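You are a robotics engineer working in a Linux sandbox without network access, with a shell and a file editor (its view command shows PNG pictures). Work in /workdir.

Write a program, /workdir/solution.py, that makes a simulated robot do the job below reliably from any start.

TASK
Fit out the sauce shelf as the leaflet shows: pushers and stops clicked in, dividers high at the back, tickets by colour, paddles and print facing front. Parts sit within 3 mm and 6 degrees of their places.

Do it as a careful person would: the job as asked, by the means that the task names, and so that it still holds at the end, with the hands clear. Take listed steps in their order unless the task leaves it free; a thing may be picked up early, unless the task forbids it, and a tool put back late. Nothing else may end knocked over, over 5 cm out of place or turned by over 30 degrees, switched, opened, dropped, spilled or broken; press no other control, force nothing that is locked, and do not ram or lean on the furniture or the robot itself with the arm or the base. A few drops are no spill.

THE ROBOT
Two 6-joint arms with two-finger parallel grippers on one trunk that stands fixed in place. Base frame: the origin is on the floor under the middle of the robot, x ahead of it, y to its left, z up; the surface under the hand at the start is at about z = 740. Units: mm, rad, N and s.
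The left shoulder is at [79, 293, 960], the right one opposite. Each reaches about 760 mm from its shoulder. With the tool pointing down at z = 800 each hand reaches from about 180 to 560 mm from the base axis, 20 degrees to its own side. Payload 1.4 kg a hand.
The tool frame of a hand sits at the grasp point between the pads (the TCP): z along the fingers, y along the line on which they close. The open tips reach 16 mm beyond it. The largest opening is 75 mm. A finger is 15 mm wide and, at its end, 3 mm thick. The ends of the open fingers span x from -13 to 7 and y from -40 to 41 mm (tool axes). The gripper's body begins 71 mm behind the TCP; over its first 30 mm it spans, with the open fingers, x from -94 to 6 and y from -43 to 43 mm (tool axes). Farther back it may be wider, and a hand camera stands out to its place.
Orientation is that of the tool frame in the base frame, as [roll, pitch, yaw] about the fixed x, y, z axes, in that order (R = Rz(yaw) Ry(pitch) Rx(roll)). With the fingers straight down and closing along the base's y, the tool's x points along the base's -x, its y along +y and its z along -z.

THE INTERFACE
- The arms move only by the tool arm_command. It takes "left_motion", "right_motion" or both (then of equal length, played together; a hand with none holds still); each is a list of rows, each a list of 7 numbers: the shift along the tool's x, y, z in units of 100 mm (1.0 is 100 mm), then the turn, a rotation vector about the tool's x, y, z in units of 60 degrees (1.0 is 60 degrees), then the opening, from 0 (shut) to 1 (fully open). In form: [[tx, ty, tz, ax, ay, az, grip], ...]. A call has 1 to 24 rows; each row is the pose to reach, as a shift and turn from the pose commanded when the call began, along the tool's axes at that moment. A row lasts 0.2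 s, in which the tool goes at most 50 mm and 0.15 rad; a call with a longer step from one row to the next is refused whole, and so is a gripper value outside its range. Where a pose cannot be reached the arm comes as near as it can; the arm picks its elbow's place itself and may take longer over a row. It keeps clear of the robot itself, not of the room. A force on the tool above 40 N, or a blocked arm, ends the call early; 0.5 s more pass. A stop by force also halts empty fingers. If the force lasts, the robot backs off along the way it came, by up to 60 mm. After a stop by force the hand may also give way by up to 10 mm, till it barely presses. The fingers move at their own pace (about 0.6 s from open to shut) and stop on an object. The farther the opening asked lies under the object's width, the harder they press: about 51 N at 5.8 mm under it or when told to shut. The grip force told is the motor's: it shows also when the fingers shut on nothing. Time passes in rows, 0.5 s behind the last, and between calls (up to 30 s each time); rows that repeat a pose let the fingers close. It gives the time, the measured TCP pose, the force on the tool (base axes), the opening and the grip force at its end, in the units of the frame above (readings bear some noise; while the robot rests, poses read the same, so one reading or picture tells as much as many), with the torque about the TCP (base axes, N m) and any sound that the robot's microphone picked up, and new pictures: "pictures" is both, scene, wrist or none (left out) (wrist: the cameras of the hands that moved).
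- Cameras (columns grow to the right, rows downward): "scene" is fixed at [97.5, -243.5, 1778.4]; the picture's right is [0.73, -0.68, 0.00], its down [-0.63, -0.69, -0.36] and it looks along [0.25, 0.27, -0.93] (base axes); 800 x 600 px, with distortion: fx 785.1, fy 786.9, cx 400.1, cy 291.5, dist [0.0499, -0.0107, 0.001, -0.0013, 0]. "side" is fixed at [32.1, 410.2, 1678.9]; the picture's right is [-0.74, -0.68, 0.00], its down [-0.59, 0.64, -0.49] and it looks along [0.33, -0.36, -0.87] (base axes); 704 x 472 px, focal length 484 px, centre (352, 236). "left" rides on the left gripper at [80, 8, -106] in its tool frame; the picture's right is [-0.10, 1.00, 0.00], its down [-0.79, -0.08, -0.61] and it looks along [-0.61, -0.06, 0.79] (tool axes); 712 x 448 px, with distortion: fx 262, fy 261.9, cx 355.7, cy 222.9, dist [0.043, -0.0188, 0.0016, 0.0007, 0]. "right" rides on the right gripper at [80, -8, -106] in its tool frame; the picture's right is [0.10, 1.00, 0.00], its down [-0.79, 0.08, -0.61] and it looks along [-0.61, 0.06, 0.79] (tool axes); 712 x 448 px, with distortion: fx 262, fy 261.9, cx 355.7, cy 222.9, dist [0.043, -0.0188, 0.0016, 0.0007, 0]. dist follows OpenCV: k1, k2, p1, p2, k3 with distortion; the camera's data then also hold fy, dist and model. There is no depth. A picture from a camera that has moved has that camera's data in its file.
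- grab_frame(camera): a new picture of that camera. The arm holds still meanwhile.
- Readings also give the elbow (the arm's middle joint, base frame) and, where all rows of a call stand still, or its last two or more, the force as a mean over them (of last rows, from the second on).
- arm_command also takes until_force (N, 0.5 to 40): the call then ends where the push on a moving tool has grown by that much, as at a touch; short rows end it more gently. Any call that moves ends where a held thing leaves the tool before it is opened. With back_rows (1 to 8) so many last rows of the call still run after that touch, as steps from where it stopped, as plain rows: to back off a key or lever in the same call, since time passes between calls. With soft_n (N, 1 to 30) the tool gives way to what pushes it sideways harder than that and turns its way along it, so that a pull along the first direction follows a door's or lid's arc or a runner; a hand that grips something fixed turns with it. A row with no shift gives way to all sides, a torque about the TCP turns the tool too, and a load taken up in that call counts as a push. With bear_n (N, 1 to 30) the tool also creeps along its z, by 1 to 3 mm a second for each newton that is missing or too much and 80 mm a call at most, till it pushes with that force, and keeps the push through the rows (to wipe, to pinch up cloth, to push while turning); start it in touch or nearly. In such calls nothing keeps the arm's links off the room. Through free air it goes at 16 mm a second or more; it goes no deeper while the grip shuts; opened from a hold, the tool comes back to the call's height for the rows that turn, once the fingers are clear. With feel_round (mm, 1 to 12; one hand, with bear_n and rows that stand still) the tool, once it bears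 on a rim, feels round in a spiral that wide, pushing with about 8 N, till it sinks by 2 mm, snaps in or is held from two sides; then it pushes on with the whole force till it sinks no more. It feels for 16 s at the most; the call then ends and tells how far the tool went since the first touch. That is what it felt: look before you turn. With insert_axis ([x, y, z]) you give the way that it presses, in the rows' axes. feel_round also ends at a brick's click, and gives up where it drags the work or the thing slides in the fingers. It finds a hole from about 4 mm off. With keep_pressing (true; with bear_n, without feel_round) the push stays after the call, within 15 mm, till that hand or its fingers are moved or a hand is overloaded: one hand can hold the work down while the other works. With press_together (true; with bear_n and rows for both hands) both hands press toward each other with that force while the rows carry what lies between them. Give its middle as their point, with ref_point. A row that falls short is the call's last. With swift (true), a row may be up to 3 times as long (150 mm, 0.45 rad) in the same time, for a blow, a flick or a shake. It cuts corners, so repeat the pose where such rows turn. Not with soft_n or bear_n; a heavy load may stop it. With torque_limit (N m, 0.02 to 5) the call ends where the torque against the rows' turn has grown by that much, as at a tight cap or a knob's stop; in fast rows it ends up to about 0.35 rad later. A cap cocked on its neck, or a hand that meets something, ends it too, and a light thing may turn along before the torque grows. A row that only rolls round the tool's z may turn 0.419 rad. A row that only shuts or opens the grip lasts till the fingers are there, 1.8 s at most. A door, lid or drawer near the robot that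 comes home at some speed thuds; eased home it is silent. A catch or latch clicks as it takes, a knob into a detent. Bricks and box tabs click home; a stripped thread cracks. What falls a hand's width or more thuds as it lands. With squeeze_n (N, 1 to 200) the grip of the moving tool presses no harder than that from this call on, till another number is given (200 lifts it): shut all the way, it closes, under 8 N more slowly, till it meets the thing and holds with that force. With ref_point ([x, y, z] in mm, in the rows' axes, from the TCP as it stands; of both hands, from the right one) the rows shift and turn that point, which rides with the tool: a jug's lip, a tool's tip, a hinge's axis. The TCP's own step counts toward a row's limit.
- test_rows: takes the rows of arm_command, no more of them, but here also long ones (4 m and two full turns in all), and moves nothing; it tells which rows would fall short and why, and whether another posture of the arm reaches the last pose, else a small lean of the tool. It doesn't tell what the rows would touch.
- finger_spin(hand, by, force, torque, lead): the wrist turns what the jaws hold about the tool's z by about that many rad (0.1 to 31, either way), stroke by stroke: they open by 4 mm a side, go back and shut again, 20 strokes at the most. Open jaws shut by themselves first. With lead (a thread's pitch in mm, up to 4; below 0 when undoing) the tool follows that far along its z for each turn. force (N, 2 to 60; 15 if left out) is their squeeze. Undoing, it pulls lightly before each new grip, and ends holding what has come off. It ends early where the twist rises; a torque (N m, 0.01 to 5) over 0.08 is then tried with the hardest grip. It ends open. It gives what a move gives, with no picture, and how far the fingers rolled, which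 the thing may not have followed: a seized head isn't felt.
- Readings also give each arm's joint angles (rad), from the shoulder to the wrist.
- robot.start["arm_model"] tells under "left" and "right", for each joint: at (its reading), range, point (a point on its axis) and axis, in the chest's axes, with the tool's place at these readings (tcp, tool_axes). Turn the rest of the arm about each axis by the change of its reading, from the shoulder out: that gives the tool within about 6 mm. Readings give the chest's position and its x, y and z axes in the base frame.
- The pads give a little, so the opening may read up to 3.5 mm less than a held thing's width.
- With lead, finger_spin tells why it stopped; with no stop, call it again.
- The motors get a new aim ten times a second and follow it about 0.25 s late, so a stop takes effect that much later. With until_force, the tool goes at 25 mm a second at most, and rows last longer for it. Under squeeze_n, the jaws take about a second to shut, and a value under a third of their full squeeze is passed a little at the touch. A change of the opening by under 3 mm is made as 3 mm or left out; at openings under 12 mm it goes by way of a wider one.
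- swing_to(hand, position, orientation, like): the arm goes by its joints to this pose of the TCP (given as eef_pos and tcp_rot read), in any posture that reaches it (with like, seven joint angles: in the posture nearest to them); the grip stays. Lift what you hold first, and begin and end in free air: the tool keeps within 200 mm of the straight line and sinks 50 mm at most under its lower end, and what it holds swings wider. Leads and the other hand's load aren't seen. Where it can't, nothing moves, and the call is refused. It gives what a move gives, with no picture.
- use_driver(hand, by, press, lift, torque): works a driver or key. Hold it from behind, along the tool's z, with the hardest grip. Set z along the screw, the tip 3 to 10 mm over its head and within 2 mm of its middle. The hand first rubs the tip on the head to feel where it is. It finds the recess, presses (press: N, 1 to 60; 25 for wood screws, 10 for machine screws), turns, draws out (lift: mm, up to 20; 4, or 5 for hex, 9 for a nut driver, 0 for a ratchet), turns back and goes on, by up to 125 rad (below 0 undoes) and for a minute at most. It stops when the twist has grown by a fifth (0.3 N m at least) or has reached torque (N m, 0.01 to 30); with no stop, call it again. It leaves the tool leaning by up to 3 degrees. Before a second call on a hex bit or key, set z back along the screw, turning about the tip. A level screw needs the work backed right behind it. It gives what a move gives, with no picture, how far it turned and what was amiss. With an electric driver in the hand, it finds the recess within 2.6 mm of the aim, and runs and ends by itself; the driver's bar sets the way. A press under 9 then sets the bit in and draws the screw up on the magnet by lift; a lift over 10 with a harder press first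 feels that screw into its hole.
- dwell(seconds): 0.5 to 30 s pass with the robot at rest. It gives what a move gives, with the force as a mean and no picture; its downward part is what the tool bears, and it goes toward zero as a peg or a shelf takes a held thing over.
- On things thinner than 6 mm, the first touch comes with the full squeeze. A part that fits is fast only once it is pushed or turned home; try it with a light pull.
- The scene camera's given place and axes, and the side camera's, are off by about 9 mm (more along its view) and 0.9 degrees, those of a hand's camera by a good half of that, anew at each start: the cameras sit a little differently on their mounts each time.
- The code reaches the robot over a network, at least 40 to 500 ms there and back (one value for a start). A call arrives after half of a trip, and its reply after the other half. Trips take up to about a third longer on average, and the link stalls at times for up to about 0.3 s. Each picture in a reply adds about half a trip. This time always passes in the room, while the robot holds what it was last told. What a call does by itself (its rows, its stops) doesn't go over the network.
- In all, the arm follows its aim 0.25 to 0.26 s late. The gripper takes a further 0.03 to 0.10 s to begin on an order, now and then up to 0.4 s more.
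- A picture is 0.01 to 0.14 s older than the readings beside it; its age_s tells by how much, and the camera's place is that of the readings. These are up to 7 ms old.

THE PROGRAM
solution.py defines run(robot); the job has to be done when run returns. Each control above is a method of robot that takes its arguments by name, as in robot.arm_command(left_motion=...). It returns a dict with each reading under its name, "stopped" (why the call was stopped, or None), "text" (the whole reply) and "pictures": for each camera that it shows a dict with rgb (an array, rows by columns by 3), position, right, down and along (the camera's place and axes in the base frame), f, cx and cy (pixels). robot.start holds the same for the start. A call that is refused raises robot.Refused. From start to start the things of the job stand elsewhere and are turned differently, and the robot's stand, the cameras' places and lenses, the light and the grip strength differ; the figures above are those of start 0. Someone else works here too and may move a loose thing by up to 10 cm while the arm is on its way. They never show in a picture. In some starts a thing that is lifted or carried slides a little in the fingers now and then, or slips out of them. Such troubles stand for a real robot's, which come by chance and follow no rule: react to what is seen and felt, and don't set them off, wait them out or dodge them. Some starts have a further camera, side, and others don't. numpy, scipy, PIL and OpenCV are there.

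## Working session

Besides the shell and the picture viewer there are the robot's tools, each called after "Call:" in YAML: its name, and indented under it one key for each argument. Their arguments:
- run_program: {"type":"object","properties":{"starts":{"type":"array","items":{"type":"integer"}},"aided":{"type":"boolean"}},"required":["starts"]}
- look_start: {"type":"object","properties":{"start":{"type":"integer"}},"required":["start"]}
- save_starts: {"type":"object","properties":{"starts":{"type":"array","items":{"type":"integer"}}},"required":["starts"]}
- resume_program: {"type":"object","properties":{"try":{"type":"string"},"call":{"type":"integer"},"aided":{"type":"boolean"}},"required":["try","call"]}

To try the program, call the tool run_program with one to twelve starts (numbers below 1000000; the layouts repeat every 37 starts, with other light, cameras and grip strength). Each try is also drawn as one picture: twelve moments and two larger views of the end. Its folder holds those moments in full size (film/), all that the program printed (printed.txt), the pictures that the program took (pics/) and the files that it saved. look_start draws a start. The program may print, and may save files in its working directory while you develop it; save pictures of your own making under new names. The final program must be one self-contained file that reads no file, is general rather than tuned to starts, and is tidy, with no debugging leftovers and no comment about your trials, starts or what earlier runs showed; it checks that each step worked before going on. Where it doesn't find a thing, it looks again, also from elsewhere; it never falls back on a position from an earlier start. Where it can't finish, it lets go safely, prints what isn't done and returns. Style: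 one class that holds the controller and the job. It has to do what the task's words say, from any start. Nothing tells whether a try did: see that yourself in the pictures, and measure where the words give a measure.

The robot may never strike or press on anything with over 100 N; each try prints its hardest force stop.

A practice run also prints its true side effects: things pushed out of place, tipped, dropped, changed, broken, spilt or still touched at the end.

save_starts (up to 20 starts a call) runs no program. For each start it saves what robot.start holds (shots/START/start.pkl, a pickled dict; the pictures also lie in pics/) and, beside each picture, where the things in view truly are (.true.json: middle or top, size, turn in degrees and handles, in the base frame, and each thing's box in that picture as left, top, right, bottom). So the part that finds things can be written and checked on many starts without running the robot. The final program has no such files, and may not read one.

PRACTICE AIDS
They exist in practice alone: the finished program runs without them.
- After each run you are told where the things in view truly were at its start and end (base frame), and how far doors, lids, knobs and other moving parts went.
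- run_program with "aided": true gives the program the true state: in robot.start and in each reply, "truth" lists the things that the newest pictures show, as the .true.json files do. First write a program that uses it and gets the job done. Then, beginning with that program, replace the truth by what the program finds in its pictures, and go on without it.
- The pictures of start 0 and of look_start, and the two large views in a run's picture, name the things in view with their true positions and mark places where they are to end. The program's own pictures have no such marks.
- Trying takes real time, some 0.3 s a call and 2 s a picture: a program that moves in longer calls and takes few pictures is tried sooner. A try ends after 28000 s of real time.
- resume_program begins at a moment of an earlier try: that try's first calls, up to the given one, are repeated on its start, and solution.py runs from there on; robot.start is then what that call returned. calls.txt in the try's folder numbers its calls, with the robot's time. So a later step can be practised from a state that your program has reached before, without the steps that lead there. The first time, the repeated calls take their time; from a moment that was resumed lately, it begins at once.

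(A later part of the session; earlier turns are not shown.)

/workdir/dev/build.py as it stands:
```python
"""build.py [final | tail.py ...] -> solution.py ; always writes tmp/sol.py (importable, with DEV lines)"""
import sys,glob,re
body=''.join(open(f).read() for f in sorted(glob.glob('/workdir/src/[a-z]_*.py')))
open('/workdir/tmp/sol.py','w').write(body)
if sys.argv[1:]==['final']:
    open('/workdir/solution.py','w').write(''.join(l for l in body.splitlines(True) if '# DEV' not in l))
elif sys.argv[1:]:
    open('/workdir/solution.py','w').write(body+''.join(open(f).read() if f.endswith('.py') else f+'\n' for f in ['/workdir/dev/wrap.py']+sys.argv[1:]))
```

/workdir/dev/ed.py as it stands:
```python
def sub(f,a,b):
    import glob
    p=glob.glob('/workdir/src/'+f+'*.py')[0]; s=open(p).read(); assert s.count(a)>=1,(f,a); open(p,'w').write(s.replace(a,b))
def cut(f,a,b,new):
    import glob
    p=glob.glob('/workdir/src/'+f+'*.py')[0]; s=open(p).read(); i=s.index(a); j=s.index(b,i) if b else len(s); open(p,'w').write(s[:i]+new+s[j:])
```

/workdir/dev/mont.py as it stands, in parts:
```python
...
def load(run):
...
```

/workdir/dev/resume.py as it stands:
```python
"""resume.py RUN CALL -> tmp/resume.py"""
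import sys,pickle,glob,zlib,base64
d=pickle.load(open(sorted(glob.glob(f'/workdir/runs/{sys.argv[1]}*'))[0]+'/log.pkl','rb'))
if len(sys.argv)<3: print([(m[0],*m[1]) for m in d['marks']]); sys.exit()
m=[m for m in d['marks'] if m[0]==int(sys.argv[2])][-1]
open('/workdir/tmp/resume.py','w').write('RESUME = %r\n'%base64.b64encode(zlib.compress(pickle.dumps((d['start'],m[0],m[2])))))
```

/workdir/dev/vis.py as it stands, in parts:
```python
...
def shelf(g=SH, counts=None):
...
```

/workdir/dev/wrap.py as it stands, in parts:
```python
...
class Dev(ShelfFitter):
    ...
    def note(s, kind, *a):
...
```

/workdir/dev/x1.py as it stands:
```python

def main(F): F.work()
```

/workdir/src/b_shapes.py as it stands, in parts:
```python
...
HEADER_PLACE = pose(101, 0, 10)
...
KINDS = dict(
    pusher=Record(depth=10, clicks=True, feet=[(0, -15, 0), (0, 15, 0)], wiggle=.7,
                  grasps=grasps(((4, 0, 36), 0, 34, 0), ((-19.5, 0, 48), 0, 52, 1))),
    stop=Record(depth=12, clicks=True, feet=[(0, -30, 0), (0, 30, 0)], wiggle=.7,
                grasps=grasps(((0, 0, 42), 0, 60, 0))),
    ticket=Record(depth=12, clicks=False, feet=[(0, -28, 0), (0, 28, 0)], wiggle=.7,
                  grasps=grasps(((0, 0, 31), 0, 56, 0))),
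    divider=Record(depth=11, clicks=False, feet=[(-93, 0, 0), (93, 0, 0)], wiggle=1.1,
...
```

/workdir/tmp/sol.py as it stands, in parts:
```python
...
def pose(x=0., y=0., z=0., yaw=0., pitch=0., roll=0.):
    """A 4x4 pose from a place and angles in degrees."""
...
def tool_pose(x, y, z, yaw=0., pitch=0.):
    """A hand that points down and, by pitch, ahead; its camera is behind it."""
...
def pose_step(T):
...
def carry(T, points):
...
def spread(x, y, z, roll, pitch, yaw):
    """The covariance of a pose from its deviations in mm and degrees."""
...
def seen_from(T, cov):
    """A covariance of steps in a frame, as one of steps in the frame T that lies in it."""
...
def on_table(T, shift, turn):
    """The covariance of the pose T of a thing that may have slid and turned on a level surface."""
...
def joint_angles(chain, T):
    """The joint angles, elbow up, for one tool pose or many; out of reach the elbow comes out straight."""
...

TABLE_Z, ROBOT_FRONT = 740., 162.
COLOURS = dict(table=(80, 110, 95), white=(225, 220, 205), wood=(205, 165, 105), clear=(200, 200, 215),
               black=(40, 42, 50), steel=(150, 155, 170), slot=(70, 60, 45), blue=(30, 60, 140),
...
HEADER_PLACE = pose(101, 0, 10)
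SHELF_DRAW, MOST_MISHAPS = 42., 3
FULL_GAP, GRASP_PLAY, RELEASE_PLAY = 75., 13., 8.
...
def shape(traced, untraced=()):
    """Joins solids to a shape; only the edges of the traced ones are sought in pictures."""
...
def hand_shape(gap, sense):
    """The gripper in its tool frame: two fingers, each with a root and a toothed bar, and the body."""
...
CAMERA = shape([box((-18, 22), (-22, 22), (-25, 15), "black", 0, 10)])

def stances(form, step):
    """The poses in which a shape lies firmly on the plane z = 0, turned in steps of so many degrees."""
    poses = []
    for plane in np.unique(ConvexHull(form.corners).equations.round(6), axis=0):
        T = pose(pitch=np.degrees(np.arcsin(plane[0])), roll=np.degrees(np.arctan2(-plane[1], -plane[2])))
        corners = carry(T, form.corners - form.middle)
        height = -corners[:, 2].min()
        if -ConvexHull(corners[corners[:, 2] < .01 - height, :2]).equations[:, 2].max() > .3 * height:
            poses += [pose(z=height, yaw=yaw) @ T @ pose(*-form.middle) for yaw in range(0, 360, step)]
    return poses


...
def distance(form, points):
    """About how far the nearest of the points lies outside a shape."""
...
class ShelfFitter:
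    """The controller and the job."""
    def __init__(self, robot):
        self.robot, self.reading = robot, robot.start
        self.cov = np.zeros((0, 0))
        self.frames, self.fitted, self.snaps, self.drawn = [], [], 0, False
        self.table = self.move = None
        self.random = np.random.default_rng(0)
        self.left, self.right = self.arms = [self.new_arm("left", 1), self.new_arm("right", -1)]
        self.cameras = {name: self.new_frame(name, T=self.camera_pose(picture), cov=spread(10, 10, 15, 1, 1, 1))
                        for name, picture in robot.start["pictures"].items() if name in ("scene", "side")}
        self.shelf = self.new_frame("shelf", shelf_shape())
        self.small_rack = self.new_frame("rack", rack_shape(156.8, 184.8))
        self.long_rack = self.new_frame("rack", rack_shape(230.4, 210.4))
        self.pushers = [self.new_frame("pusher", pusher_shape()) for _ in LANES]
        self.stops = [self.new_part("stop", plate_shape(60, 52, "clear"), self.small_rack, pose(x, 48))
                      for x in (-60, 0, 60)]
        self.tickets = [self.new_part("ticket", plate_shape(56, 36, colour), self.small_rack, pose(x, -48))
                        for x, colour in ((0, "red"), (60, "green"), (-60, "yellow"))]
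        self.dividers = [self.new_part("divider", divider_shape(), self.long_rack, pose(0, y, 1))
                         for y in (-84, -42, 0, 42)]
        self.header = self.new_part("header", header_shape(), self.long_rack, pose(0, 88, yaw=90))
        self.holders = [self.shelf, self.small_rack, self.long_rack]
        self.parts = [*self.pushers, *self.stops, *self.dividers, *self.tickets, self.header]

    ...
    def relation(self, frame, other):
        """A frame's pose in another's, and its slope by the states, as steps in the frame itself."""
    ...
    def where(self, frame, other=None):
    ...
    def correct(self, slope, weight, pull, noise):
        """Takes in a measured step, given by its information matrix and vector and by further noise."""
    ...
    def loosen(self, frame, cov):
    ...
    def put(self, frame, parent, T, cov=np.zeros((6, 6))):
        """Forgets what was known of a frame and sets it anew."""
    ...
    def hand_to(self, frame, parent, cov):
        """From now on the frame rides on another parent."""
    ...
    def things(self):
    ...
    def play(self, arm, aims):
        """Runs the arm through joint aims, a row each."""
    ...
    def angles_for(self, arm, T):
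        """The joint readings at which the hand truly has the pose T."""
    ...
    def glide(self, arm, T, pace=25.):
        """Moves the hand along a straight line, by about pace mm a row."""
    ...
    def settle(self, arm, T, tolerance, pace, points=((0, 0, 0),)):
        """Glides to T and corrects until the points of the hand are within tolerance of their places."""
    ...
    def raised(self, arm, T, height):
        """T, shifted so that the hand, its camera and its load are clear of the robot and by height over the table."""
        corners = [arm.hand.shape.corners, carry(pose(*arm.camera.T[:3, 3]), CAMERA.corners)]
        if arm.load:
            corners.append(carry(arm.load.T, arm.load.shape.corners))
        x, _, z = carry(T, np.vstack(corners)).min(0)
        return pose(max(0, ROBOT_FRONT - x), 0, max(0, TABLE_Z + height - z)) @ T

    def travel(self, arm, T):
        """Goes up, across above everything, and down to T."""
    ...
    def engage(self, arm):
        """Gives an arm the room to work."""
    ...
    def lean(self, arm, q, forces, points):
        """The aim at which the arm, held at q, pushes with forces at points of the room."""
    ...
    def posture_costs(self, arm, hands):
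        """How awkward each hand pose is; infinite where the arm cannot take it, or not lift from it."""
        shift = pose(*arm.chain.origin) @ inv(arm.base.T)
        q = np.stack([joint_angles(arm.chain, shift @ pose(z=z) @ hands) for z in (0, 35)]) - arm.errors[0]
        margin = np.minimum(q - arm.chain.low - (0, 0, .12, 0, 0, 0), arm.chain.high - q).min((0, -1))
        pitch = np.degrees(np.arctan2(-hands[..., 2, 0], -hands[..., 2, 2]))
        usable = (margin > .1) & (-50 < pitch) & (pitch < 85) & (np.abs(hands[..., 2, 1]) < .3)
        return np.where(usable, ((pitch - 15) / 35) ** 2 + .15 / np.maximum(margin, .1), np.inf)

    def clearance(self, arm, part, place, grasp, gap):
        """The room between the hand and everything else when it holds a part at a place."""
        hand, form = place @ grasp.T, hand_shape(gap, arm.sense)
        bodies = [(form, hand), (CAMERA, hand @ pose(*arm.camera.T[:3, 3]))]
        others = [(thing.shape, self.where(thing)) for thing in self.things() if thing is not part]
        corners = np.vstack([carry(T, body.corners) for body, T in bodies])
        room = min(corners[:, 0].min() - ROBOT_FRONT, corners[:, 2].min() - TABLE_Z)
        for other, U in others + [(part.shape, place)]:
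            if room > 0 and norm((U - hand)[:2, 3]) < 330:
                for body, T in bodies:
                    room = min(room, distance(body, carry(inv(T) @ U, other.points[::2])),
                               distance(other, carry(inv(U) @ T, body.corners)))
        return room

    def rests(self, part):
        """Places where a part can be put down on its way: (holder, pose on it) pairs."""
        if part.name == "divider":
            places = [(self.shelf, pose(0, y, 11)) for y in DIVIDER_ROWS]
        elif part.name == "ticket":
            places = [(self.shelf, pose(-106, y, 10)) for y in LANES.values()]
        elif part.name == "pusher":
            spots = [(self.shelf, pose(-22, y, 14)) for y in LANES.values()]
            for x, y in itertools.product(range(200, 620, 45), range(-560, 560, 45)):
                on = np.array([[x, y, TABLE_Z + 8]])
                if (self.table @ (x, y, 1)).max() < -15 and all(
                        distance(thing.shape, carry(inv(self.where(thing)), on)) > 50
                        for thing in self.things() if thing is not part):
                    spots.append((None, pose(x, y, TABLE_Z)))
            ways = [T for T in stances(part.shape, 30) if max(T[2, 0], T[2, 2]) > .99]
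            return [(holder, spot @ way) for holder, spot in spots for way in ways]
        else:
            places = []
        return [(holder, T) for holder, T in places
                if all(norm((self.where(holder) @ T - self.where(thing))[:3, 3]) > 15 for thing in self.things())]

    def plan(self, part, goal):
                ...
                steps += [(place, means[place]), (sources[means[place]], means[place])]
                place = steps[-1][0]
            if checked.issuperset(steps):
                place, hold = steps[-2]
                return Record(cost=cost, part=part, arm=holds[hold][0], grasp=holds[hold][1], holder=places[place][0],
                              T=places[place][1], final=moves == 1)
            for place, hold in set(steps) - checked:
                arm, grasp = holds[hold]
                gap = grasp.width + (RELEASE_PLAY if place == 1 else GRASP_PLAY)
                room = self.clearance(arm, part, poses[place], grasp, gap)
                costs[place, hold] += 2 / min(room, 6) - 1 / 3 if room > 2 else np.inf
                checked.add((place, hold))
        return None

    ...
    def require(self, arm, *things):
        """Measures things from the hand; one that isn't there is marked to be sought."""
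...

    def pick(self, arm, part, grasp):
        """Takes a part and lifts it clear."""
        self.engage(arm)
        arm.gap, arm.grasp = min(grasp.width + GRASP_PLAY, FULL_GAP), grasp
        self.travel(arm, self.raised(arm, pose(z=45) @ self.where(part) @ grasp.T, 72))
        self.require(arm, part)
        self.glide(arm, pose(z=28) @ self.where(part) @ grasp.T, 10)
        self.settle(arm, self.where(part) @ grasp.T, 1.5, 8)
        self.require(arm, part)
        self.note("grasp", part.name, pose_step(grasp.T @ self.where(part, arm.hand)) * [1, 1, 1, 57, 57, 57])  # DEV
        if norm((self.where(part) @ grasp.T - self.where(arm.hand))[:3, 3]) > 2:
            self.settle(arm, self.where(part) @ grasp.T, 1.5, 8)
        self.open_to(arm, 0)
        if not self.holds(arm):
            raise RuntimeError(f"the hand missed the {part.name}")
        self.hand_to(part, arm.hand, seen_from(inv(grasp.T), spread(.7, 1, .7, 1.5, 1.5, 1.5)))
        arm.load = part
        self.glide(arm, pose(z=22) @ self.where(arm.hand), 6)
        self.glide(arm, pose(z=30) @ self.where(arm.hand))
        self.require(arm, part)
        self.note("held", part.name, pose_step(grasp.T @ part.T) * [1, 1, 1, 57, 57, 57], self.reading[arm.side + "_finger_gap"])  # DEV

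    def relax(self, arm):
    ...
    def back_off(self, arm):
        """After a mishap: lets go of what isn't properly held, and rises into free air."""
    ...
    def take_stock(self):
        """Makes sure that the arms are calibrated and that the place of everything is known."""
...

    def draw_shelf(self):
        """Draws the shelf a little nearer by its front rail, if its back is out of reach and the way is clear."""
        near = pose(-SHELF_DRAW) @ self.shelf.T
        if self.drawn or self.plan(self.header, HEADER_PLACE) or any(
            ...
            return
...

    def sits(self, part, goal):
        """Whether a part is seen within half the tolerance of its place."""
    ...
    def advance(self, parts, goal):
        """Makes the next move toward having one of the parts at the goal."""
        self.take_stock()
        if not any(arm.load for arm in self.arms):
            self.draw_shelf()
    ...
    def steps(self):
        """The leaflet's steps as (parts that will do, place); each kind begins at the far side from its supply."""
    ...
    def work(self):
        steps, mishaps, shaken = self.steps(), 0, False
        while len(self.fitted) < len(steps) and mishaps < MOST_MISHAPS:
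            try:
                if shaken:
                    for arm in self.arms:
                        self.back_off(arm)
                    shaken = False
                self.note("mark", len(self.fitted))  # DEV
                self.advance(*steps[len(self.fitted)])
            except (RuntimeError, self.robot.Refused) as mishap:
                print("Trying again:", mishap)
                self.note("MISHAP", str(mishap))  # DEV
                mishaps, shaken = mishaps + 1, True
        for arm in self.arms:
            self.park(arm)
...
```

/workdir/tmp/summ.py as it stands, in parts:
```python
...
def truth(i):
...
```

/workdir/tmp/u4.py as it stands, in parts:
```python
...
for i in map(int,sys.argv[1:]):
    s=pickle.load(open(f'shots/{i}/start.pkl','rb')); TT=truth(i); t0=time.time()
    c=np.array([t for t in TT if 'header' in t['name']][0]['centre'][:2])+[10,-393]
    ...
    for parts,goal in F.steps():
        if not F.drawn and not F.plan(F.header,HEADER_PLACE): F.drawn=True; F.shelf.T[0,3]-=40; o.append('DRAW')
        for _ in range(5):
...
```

```bash
cd /workdir && X="try \|rack. OK\|shelf0 OK\|settle" W=110 dev/lg 021 302 318;  X="try \|rack. OK\|settle" W=110 dev/lg 021 426 456; python dev/show.py 021 full 305 309 430 442 479 510
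```

```text
[302] fit divider3 OK sh 0.98 n 96 blur 1.9 chi 4 [-0.27 0.24 -0.13 0.22 1.75 -0.07]
[305] fit divider3 BAD sh 0.66 n 94 blur 0.5 chi 11 [-0.04 -0.09 0.14 0.31 -0.97 -0.02]
[305] fit divider3 BAD sh 0.32 n 93 blur 14.5 chi 2 [-0.48 -3.91 -0.18 -0.18 0.01 -3.79]
[305] fit divider3 OK sh 0.66 n 94 blur 0.5 chi 11 [-0.04 -0.09 0.14 0.31 -0.97 -0.02]
[305] grasp divider [-0.03 -0.31 -0.32 0.4 -0.86 -0.15]
[309] fit divider3 OK sh 1.00 n 69 blur 3.5 chi 8 [-0.07 -3.6 -0.13 -4.3 0.06 -0.27]
[309] held divider [ 0.48 -3.98 0. -3.86 -0.74 -0.47] 4.30
[313] fit divider3 OK sh 0.90 n 71 blur 0.7 chi 1 [ 0.33 -0.16 -0.07 -0.12 -0.37 -0.12]
[317] above [ 1.45 -0.75 11.87 1.45 -1.34 12.56]
[318] wiggle 4 [-0.73 -1.44 9.76 -0.73 -0.67 9.73] [0. 0. 0. 0.] [0.8, -0.8, 2.8] None
[426] fit shelf0 OK sh 1.00 n 41 blur 0.4 chi 1 [-0.19 -0.13 -0.12 0.01 -0.04 0.05]
[426] fit ticket0 OK sh 0.99 n 82 blur 2.1 chi 1 [ 0.78 0.76 0.24 0.38 -1.59 0.19]
[426] held ticket [ 1.15 0.09 0.86 0.62 -1.44 0.34] 54.90
[430] fit shelf0 OK sh 0.95 n 198 blur 0.9 chi 4 [ 0.45 0.61 -0.41 0.06 0.06 -0.01]
[430] fit ticket0 OK sh 0.98 n 54 blur 1.0 chi 0 [-0.14 0. 0.14 -0.04 -0.25 0.12]
[432] above [ 0.69 -0.54 10.09 0.74 -0.54 9.96]
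[433] wiggle 4 [1.34 0.18 6.73 1.26 0.18 6.68] [0. 0. 0. 0.] [-0.6, -1.2, 2.7] None
[434] wiggle 7 [1.56 0.49 6.9 1.51 0.49 6.95] [-0.13 -0.02 -0.13 -0.02] [1.1, 2.7, 5.5] None
[435] wiggle 7 [0.87 0.81 6.45 0.58 0.81 6.53] [-0.29 -0.07 -0.28 -0.07] [0.8, 1.6, 6.2] None
[436] wiggle 7 [0.8 0.65 5.95 0.34 0.65 6.05] [-0.38 -0.15 -0.34 -0.15] [2.3, 4.1, 3.5] None
[437] wiggle 7 [ 0.09 -0.38 5.69 -0.4 -0.39 5.23] [-0.46 -0.21 -0.37 -0.21] [-4.7, -7.3, 4.2] None
[438] wiggle 7 [0.79 0.24 5.47 0.23 0.23 5.21] [-0.47 -0.18 -0.33 -0.17] [-1.5, -1.4, 6.9] None
[439] wiggle 7 [1.03 0.72 5.5 0.59 0.72 5.34] [-0.54 -0.2 -0.35 -0.2 ] [4.2, 6.2, 6.7] None
[442] fit shelf0 OK sh 0.95 n 239 blur 1.2 chi 1 [-0.1 -0.05 0.2 -0.03 0.07 -0.05]
[442] fit ticket0 OK sh 0.76 n 83 blur 1.1 chi 0 [ 0.18 -0.02 -0.2 0.04 -0.03 0.02]
[444] above [-0.3 0.78 12.42 -0.21 0.78 12.67]
[445] wiggle 4 [0.84 1.01 6.85 0.79 1.01 6.75] [0. 0. 0. 0.] [3.1, 7.3, 1.5] None
[446] wiggle 7 [1.88 1.06 6.63 1.73 1.06 6.68] [-0.08 -0.1 -0.08 -0.1 ] [4.8, 8.7, 6.4] None
[447] wiggle 7 [0.99 0.65 6.16 0.74 0.65 6.15] [-0.27 -0.21 -0.25 -0.21] [-1.1, -0.1, 8.1] None
[448] wiggle 7 [0.62 0.96 6.19 0.18 0.96 6.17] [-0.37 -0.27 -0.33 -0.27] [1.4, 0.8, 8.5] None
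[449] wiggle 7 [ 1.5 -0.28 6.06 1.23 -0.28 5.95] [-0.43 -0.37 -0.34 -0.37] [-2.0, -2.1, 6.2] None
[450] wiggle 7 [ 1.08 -0.94 5.67 0.49 -0.95 5.41] [-0.58 -0.34 -0.47 -0.34] [-1.9, -3.3, 4.2] None
[451] wiggle 7 [-0.06 0.08 5.82 -0.79 0.08 5.38] [-0.69 -0.25 -0.52 -0.24] [-3.4, -5.5, 7.2] None
[454] fit shelf0 OK sh 0.95 n 221 blur 1.2 chi 1 [-0.01 0.08 -0.35 0.03 0.07 -0.01]
[454] fit ticket0 OK sh 0.88 n 81 blur 1.1 chi 1 [ 0.31 -0. 0.27 -0.07 -0.88 -0.06]
```

View /workdir/tmp/a.png

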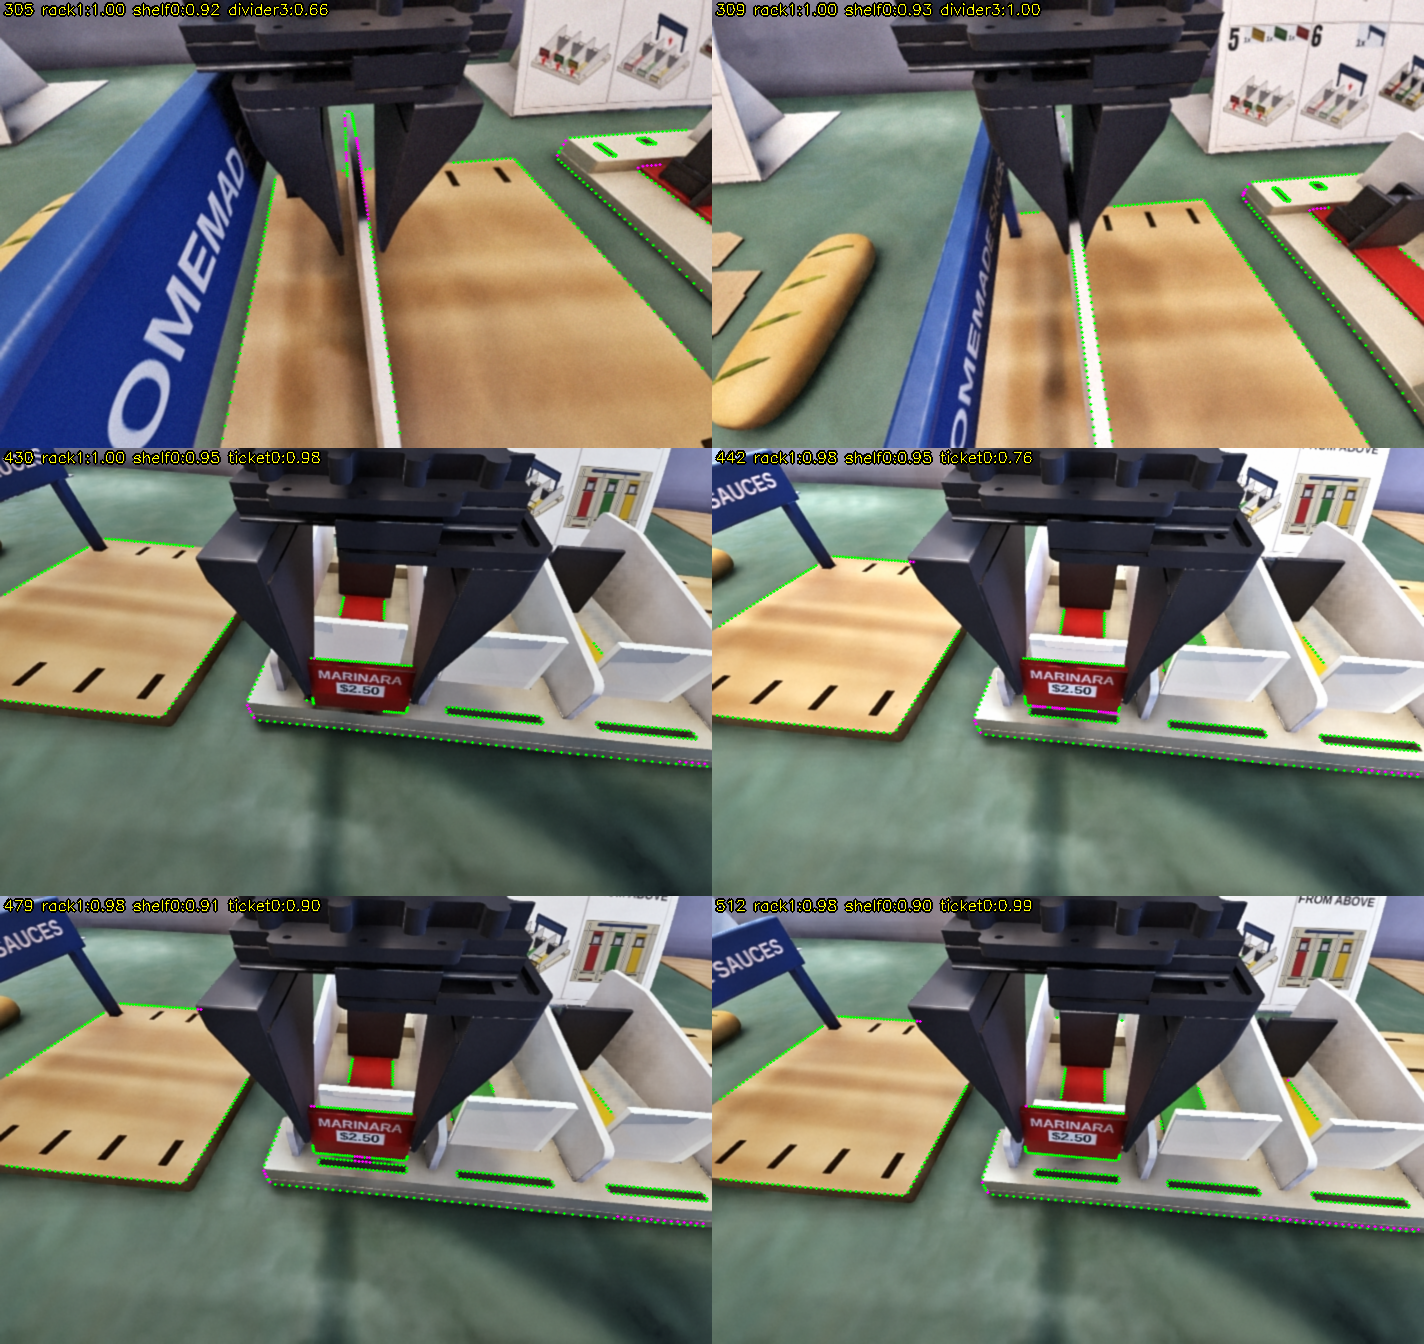

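```bash
cd /workdir && python - <<'EOF'
import sys; sys.path.insert(0,'/workdir/dev')
from ed import *
sub('f_','''                gap = grasp.width + (RELEASE_PLAY if place == 1 else GRASP_PLAY)
                room = self.clearance(arm, part, poses[place], grasp, gap)
''','''                room = self.clearance(arm, part, poses[place], grasp, RELEASE_PLAY if place == 1 else GRASP_PLAY)
''')
cut('f_','    def clearance','    def rests','''    def clearance(self, arm, part, place, grasp, play):
        """The room between the hand and everything else when it holds a part at a place, or opens by play."""
        hand = place @ grasp.T
        bodies = [(hand_shape(grasp.width + play, arm.sense), hand), (CAMERA, hand @ pose(*arm.camera.T[:3, 3]))]
        others = [(thing.shape, self.where(thing)) for thing in self.things() if thing is not part]
        corners = np.vstack([carry(T, body.corners) for body, T in bodies])
        room = min(corners[:, 0].min() - ROBOT_FRONT, corners[:, 2].min() - TABLE_Z)
        for (body, T), (other, U) in [*itertools.product(bodies, [(part.shape, place), *others]),
                                      *itertools.product([(hand_shape(grasp.width, arm.sense), hand)], others)]:
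            if room > 0 and norm((U - hand)[:2, 3]) < 330:
                room = min(room, distance(body, carry(inv(T) @ U, other.points[::2])),
                           distance(other, carry(inv(U) @ T, body.corners)))
        return room

''')
sub('g_','''        self.hand_to(part, arm.hand, seen_from(inv(grasp.T), spread(.7, 1, .7, 1.5, 1.5, 1.5)))
        arm.load = part
''','''        self.take_over(arm, part)
''')
sub('g_','''    def pick(self''','''    def take_over(self, arm, part):
        """The part now rides in the hand, whose pads have centred and squared it."""
        arm.load = part
        self.hand_to(part, arm.hand, seen_from(inv(arm.grasp.T), spread(.7, 3, .7, 4, 1, 4)))
        weight = inv(seen_from(inv(arm.grasp.T), spread(99, .15, 99, .25, 99, .25)))
        self.correct(self.relation(part, arm.hand)[1], weight, weight @ pose_step(inv(arm.grasp.T @ part.T)), 0)

    def pick(self''')
EOF
python dev/resume.py 021 298; python dev/build.py tmp/resume.py dev/x1.py; export OMP_NUM_THREADS=1; (python tmp/u4.py 8 6 0 17 14 27 20 > tmp/o1 &  python tmp/u4.py 2 4 32 1 11 16 29 > tmp/o2; wait); cat tmp/o1 tmp/o2
```

```text
8 [410. -90.] Pr15 Pr0 Pr-15> Pr15 Sr15 Sr15 Sr15 Dr30 Dl30 Dl15 Dl15 FAIL FAIL FAIL Hl45 4.9s
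6 [410.  10.] Pr23* Pr-15> Pr15 Pr-15> Pr15 Sr15 Sr15 Sr15 Dl30 Dl15 Dl15 Dl15 FAIL FAIL FAIL Hl30 4.7s
0 [410.  60.] Pl15 Pr-7> Pl15 Pr45> Pr15 Sr23 Sr15 Sr15 Dl23 Dl15 Dl15 Dl15 FAIL FAIL FAIL Hl23 4.7s
17 [460. -90.] Pr23* Pr15 Pr7 Sr15 Sr15 Sr15 Dr38 Dl45 Dl23 Dl15 Tr23 Tr23 Tr23 Hl60* 2.9s
14 [460. -40.] Pr30* Pr15 Pr15 Sr15 Sr15 Sr23 Dl52 Dl30 Dl23 Dl15 Tr23 Tr23 Tr23 Hl52* 2.5s
27 [460.  10.] Pr38* Pr15> Pl15 Pr-37> Pr15 Sr23 Sr15 Sr23 Dl38 Dl23 Dl15 Dl15 Tr23 Tr23 Tr23 Hl52 3.8s
20 [460.  60.] Pl15 Pr30* Pr15> Pr-37> Pr15 Sr30 Sr15 Sr23 Dl30 Dl15 Dl15 Dl15 Tr23 Tr23 Tr23 Hl45 4.0s
2 [460. 110.] Pl7 Pr38* Pr7> Pl15 Sl38 Sr23 Sr23 Dl23 Dl15 Dl15 Dl15 Tr45 Tr23 Tr23 Hl45 3.8s
4 [510. -40.] Pr38* Pr15> Pr-37> Pr23* Pr-38> Pr15 Sr23 Sr23 Sr30 Dl52* Dl38 Dl23 Dl15 Tr23 Tr30 Tr23 Hl75* 6.0s
32 [510.  10.] Pl45* Pr30* Pr23* Sr23 Sr23 Sr30 Dl45 Dl30 Dl23 Dl15 Tr23 Tr23 Tr23 Hl75* 3.2s
1 [510.  60.] DRAW Pr52* Pr30* Pr15> Pr-37> Pr15 Sr30 Sr23 Sr30 Dl30 Dl23 Dl15 Dl15 Tr23 Tr23 Tr23 Hl52 3.3s
11 [560. -90.] DRAW Pr30* Pr23* Pr15 Sr23 Sr23 Sr38 Dr52* Dl52 Dl38 Dl23* Tr30 Tr38 Tr23 FAIL 2.2s
16 [560. -40.] DRAW Pr38* Pr23* Pr15> Pr-37> Pr15* Sr23 Sr23 Sr38 Dl52* Dl45 Dl30 Dl15 Tr23 Tr38 Tr23 FAIL 2.6s
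29 [560.  10.] DRAW Pr45> Pl38* Pr-37> Pl30* Pr45> Pr23* Sr30 Sr23 Sr38 Dl52 Dl30 Dl23 Dl15 Tr23 Tr38 Tr23 FAIL 3.4s
```

```bash
cd /workdir && sed -i 's/grasps(((0, 0, 31), 0, 56, 0))/grasps(((-2, 0, 33), 0, 56, 0))/' src/b_shapes.py && python dev/build.py tmp/resume.py dev/x1.py && cat > tmp/t4.py <<'EOF'
import sys,pickle,time; sys.path[:0]=['tmp','dev']
from show import *
from summ import truth
for i,dr in ((11,42),(29,42),(1,0)):
    s=pickle.load(open(f'shots/{i}/start.pkl','rb')); TT=truth(i)
    c=np.array([t for t in TT if 'header' in t['name']][0]['centre'][:2])+[10,-393]
    F=ShelfFitter(Record(start=s)); F.shelf.T=pose(c[0]-dr,c[1],740); F.small_rack.T=pose(*(c+(55,-295)),740); F.long_rack.T=pose(*(c+(-10,305)),740)
    for parts,goal in F.steps()[:-1]:
        p=[p for p in parts if p not in F.fitted][0]; F.put(p,F.shelf,goal); F.fitted.append(p)
    print(i,c)
    for g in KINDS['header'].grasps:
        o=[]
        for P in (F.where(F.header),F.shelf.T@HEADER_PLACE):
            q=np.stack([joint_angles(F.left.chain,pose(z=z)@P@g.T) for z in (0,35)]); m=np.minimum(q-F.left.chain.low,F.left.chain.high-q).min(0)
            if m.min()>.1: o+=[m,'%.1f'%F.clearance(F.left,F.header,P,g,10)]
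        if len(o)==4: print(' ',g.T[:3,3].round(),g.T[:3,2],*o)
EOF
python tmp/t4.py; python tmp/u4.py 8 0
```

```text
11 [560. -90.]
  [  0.  79. 106.] [-0.   -0.97 -0.26] [2.57 1.6  0.34 0.2  1.52 2.06] 5.0 [2.74 0.71 0.12 0.99 0.35 1.33] 5.0
29 [560.  10.]
  [  0. -72. 105.] [-0.   -0.99 -0.13] [2.33 1.23 1.02 0.39 1.29 2.03] -8.1 [2.67 0.66 0.3  1.43 0.34 1.71] -8.1
  [  0. -72. 105.] [-0. -1.  0.] [2.33 1.13 0.99 0.15 1.28 2.06] -19.0 [2.68 0.6  0.37 0.93 0.3  2.06] -19.0
  [  0. -47. 105.] [-0.   -0.99 -0.13] [2.32 1.28 0.9  0.32 1.27 2.02] -8.2 [2.71 0.72 0.41 1.42 0.3  1.67] -8.2
  [  0. -21. 106.] [-0.   -0.97 -0.26] [2.31 1.41 0.84 0.52 1.27 1.99] -7.3 [2.74 0.71 0.11 0.98 0.35 1.33] -7.3
  [  0. -22. 105.] [-0.   -0.99 -0.13] [2.3  1.32 0.79 0.25 1.25 2.02] -8.2 [2.75 0.77 0.49 1.44 0.26 1.61] -8.2
  [  0.   4. 106.] [-0.   -0.97 -0.26] [2.29 1.46 0.73 0.46 1.25 1.98] 0.7 [2.78 0.74 0.17 0.93 0.32 1.25] -16.2
  [  0.   3. 105.] [-0.   -0.99 -0.13] [2.28 1.35 0.68 0.18 1.23 2.02] -8.2 [2.8  0.8  0.53 1.49 0.22 1.54] -8.2
  [  0.  29. 106.] [-0.   -0.97 -0.26] [2.26 1.5  0.63 0.4  1.23 1.97] 0.8 [2.78 0.74 0.15 0.81 0.29 1.15] -0.8
  [  0.  28. 105.] [-0.   -0.99 -0.13] [2.25 1.38 0.58 0.11 1.21 2.02] -1.7 [2.76 0.82 0.54 1.39 0.19 1.44] -1.7
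1 [510.  60.]
  [  0. -71. 106.] [-0.   -0.97 -0.26] [2.18 1.38 0.92 0.57 1.15 1.95] 0.8 [2.73 0.78 0.31 1.09 0.35 1.34] -10.1
  [  0. -72. 105.] [-0.   -0.99 -0.13] [2.17 1.29 0.87 0.31 1.13 2.  ] -8.1 [2.75 0.81 0.59 1.39 0.26 1.62] -8.1
  [  0. -46. 106.] [-0.   -0.97 -0.26] [2.16 1.42 0.82 0.52 1.13 1.94] -18.2 [2.78 0.81 0.35 1.03 0.32 1.25] -18.2
  [  0. -47. 105.] [-0.   -0.99 -0.13] [2.15 1.33 0.77 0.24 1.1  2.  ] -8.2 [2.79 0.84 0.62 1.44 0.23 1.55] -8.2
  [  0. -21. 106.] [-0.   -0.97 -0.26] [2.13 1.47 0.71 0.47 1.1  1.93] -7.2 [2.78 0.82 0.34 0.92 0.29 1.15] -7.2
  [  0. -22. 105.] [-0.   -0.99 -0.13] [2.12 1.36 0.67 0.18 1.07 1.99] -8.2 [2.77 0.86 0.63 1.45 0.19 1.45] -8.2
  [  0.   4. 106.] [-0.   -0.97 -0.26] [2.09 1.51 0.62 0.42 1.06 1.92] 0.7 [2.74 0.8  0.28 0.77 0.27 1.04] -16.2
  [  0.   3. 105.] [-0.   -0.99 -0.13] [2.08 1.39 0.57 0.11 1.04 1.99] -8.2 [2.72 0.87 0.6  1.28 0.16 1.31] -8.2
  [  0.  29. 106.] [-0.   -0.97 -0.26] [2.05 1.55 0.52 0.37 1.03 1.91] 0.8 [2.7  0.76 0.12 0.55 0.25 0.9 ] -1.0
8 [410. -90.] Pr15 Pr0 Pr-15> Pr15 Sr15 Sr15 Sr15 Dr30 Dl30 Dl15 Dl15 Tr15 Tr15 Tr15 Hl45 3.3s
0 [410.  60.] Pl15 Pr-7> Pl15 Pr45> Pr15 Sr23 Sr15 Sr15 Dl23 Dl15 Dl15 Dl15 Tr15 Tr15 Tr15 Hl23 4.1s
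```

Call:
resume_program:
  try: "021_start0"
  call: 298

```text
start 0: the program ran to its end; ended at 481 s after 38 calls; force stops 0; side effects: none; picture: runs/022_start0/film.png
truly, at the start (base frame, mm): lane divider middle [400.0, 281.0, 775.0], turned -90.0 degrees; lane divider middle [400.0, 323.0, 775.0], turned -90.0 degrees; lane divider middle [400.0, 365.0, 775.0], turned -90.0 degrees; lane divider middle [400.0, 407.0, 775.0], turned -90.0 degrees; marinara ticket middle [465.0, -283.0, 758.0], turned -90.0 degrees; pesto ticket middle [525.0, -283.0, 758.0], turned -90.0 degrees; alfredo ticket middle [405.0, -283.0, 758.0], turned -90.0 degrees; header sign middle [400.0, 453.0, 800.0], turned 0.0 degrees; pusher middle [302.0, -149.0, 769.0], turned -97.0 degrees; front stop middle [405.0, -187.0, 766.0], turned -90.0 degrees; pusher middle [259.0, -238.0, 769.0], turned -63.0 degrees; front stop middle [465.0, -187.0, 766.0], turned -90.0 degrees; pusher middle [307.0, -332.0, 759.0], turned -147.0 degrees; front stop middle [525.0, -187.0, 766.0], turned -90.0 degrees; sauce shelf middle [410.0, 60.0, 752.0], turned -90.0 degrees; punch carrier middle [445.0, -685.0, 751.0], turned -90.0 degrees
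truly, at the end (base frame, mm): lane divider middle [409.0, -72.0, 785.0], turned -90.0 degrees; lane divider middle [410.0, 16.0, 785.0], turned -90.0 degrees; lane divider middle [409.0, 104.0, 785.0], turned -90.0 degrees; lane divider middle [409.0, 192.0, 785.0], turned -90.0 degrees; marinara ticket middle [465.0, -283.0, 758.0], turned -90.0 degrees; pesto ticket middle [525.0, -283.0, 758.0], turned -90.0 degrees; alfredo ticket middle [405.0, -283.0, 758.0], turned -90.0 degrees; header sign middle [400.0, 453.0, 800.0], turned 0.0 degrees; pusher middle [455.0, 148.0, 783.0], turned -90.0 degrees; front stop middle [331.0, 148.0, 776.0], turned -90.0 degrees; pusher middle [455.0, 60.0, 783.0], turned -90.0 degrees; front stop middle [331.0, 60.0, 776.0], turned -90.0 degrees; pusher middle [455.0, -28.0, 783.0], turned -90.0 degrees; front stop middle [331.0, -28.0, 776.0], turned -90.0 degrees; sealed dip cup middle [285.0, 598.0, 760.0], turned -90.0 degrees; frozen spinach stromboli middle [425.0, 598.0, 756.0], turned -93.0 degrees
Trying again: no hand can bring a ticket to its place
Trying again: no hand can bring a ticket to its place
Trying again: no hand can bring a ticket to its place
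Not fitted: ticket, ticket, ticket, header
calls 336 robot t 480.9 real 37 in calls 34
```

```bash
cd /workdir && python - <<'EOF'
import sys; sys.path.insert(0,'/workdir/dev')
from ed import *
sub('b_','TABLE_Z, ROBOT_FRONT = 740., 162.\n','TABLE_Z = 740.\n')
sub('b_','def stances(','''def ahead_of_robot(points):
    """How far points stay ahead of the robot's mounting plate and, above it, of the arms' bases."""
    return (points[:, 0] - np.interp(points[:, 2], (860, 875), (160, 140))).min()


def stances(''')
sub('f_','corners[:, 0].min() - ROBOT_FRONT','ahead_of_robot(corners)')
sub('f_','(pitch < 85)','(pitch < 70)')
sub('e_','''        x, _, z = carry(T, np.vstack(corners)).min(0)
        return pose(max(0, ROBOT_FRONT - x), 0, max(0, TABLE_Z + height - z)) @ T''','''        corners = carry(T, np.vstack(corners))
        return pose(max(0, -ahead_of_robot(corners)), 0, max(0, TABLE_Z + height - corners[:, 2].min())) @ T''')
sub('b_','SHELF_DRAW, MOST_MISHAPS = 42., 3','SHELF_REACH, LONGEST_DRAW, MOST_MISHAPS = 468., 95., 4')
sub('c_','self.snaps, self.drawn = [], [], 0, False','self.snaps, self.drawn = [], [], 0, 0.')
cut('h_','    def draw_shelf','    def sits','''    def slide_shelf(self, shift):
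        """With spread fingertips, draws the shelf nearer by its front rail or pushes it back by its front."""
        way, track, force = np.sign(shift), self.shelf.T, 3.
        touch = tool_pose(-132, 0, 19, pitch=45) if way > 0 else tool_pose(-66, 0, 28.5, pitch=20)
        arm = self.left if track[1, 3] > 0 else self.right
        self.engage(arm)
        arm.gap = FULL_GAP
        self.travel(arm, track @ pose(-12 * way, 0, 30) @ touch)
        self.require(arm, self.shelf)
        track, done = self.shelf.T, 0.
        self.settle(arm, track @ pose(-8 * way) @ touch, 1.5, 8)
        self.glide(arm, track @ touch, 4)
        for _ in range(24):
            if (shift - done) * way < 4:
                break
            step = np.clip(shift - done, -12, 12)
            hands = [pose(done + ahead) @ track @ touch for ahead in np.linspace(0, step, 4)]
            self.play(arm, [self.lean(arm, self.angles_for(arm, T), (way * force, 0, 0), T[:3, 3]) for T in hands])
            self.shelf.T = pose((self.where(arm.hand, self.shelf) - touch)[0, 3]) @ self.shelf.T
            self.loosen(self.shelf, on_table(self.shelf.T, 3, 1))
            self.require(arm, self.shelf)
            went = (self.shelf.T - track)[0, 3] - done
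            done, self.drawn = done + went, self.drawn - went
            force = np.clip(force + .12 * way * (step - went), 1, 14)
            self.note("slide", float(done), float(force), pose_step(inv(track) @ self.shelf.T) * [1, 1, 1, 57, 57, 57], (self.where(arm.hand, self.shelf) - touch)[:3, 3])  # DEV
        self.relax(arm)
        self.glide(arm, self.shelf.T @ pose(-12 * way, 0, 4) @ touch, 6)

    def draw_shelf(self):
        """Brings the back of the shelf within reach, once nothing stands in the way."""
        shift = max(SHELF_REACH - self.shelf.T[0, 3], self.drawn - LONGEST_DRAW)
        if shift < -10 and all(
                distance(self.shelf.shape, carry(inv(pose(shift) @ self.shelf.T) @ thing.T, thing.shape.corners)) > 6
                for thing in self.things() if thing.parent is None and thing is not self.shelf):
            self.slide_shelf(shift)

''')
cut('h_','        steps, mishaps, shaken','            except','''        steps, mishaps, shaken = self.steps(), 0, False
        while (len(self.fitted) < len(steps) or self.drawn > 25) and mishaps < MOST_MISHAPS:
            try:
                if shaken:
                    for arm in self.arms:
                        self.back_off(arm)
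                    shaken = False
                self.note("mark", len(self.fitted))  # DEV
                self.take_stock()
                if len(self.fitted) < len(steps):
                    self.advance(*steps[len(self.fitted)])
                else:
                    self.slide_shelf(self.drawn - 8)
''')
sub('h_','''goal."""
        self.take_stock()
''','''goal."""
''')
EOF
sed -i 's/if not F.drawn and not F.plan(F.header,HEADER_PLACE): F.drawn=True; F.shelf.T\[0,3\]-=40;/if F.shelf.T[0,3]>478: F.shelf.T[0,3]=472;/' tmp/u4.py
python dev/resume.py 022; W=110 dev/lg 022 298 326;  python dev/build.py; (python tmp/u4.py 4 32 1 > tmp/o1 &  python tmp/u4.py 11 16 29 > tmp/o2; wait); cat tmp/o1 tmp/o2
```

```text
[(298, 9), (322, 10), (328, 10), (334, 10)]
[298] MARK 9
[298] move divider3 left cost 5.61 [ 6.33 0. 52.12] [ 0.26 0. -0.97] to [ 0. 132. 11.] [1. 0. 0.] True
[305] grasp divider [-0.71 -0.3 0.51 0.14 -0.33 -0.08]
[309] held divider [ 0.4 -0.01 1.57 0.05 -0.16 0.06] 4.30
[315] above [0.23 0.58 8.06 0.22 1.2 9.09]
[316] wiggle 4 [-0.26 -0.82 6.78 -0.26 -0.44 7.01] [0. 0. 0. 0.] [-1.4, 1.2, 0.6] None
[317] wiggle 7 [-0.06 -0.16 1.94 -0.06 -0.27 1.51] [0.03 0.08 0.03 0.04] [0.9, -0.9, 1.5] None
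[318] wiggle 8 [-0.46 -0.08 1.91 -0.46 -0.18 1.19] [0. 0. 0. 0.] [-1.2, -1.1, 3.4] None
[322] sits divider3 [-0.01 -0.07 -0.34 0.24 0.28 0.04]
[322] MARK 10
[322] MISHAP no hand can bring a ticket to its place
4 [510. -40.] DRAW Pr30* Pr15> Pr-37> Pr15 Pr-38> Pr15 Sr15 Sr23 Sr23 Dl52 Dl30 Dl23 Dl15 Tr23 Tr30 Tr15 Hl60* 7.4s
32 [510.  10.] DRAW Pr38* Pr23* Pr15 Sr23 Sr23 Sr30 Dl38 Dl23 Dl23 Dl15 Tr23 Tr23 Tr15 Hl52* 3.0s
1 [510.  60.] DRAW Pr52* Pr30* Pr15> Pr-37> Pl30* Sr30 Sr23 Sr30 Dl30 Dl23 Dl15 Dl15 Tr30 Tr23 Tr15 Hl52 3.0s
11 [560. -90.] DRAW Pr23* Pr15 Pr15 Sr23 Sr23 Sr38 Dr52* Dl45 Dl23 Dl15 Tr30 Tr38 Tr15 Hl68* 2.5s
16 [560. -40.] DRAW Pr30* Pr15 Pr15> Pr-37> Pr15 Sr23 Sr23 Sr38 Dl52 Dl30 Dl23 Dl15 Tr23 Tr38 Tr15 Hl60* 2.8s
29 [560.  10.] DRAW Pr45> Pl15 Pr-30> Pl23* Pr45> Pr15 Sr23 Sr23 Sr38 Dl38 Dl23 Dl23 Dl15 Tr23 Tr38 Tr15 Hl52* 3.6s
```

```bash
cd /workdir && ls && wc -l src/*.py
```

```text
dev
pics
runs
shots
solution.py
src
start0
tmp
  141 src/a_geometry.py
  246 src/b_shapes.py
  152 src/c_filter.py
  199 src/d_vision.py
  107 src/e_motion.py
   81 src/f_plan.py
  126 src/g_handle.py
  180 src/h_job.py
 1232 total
```

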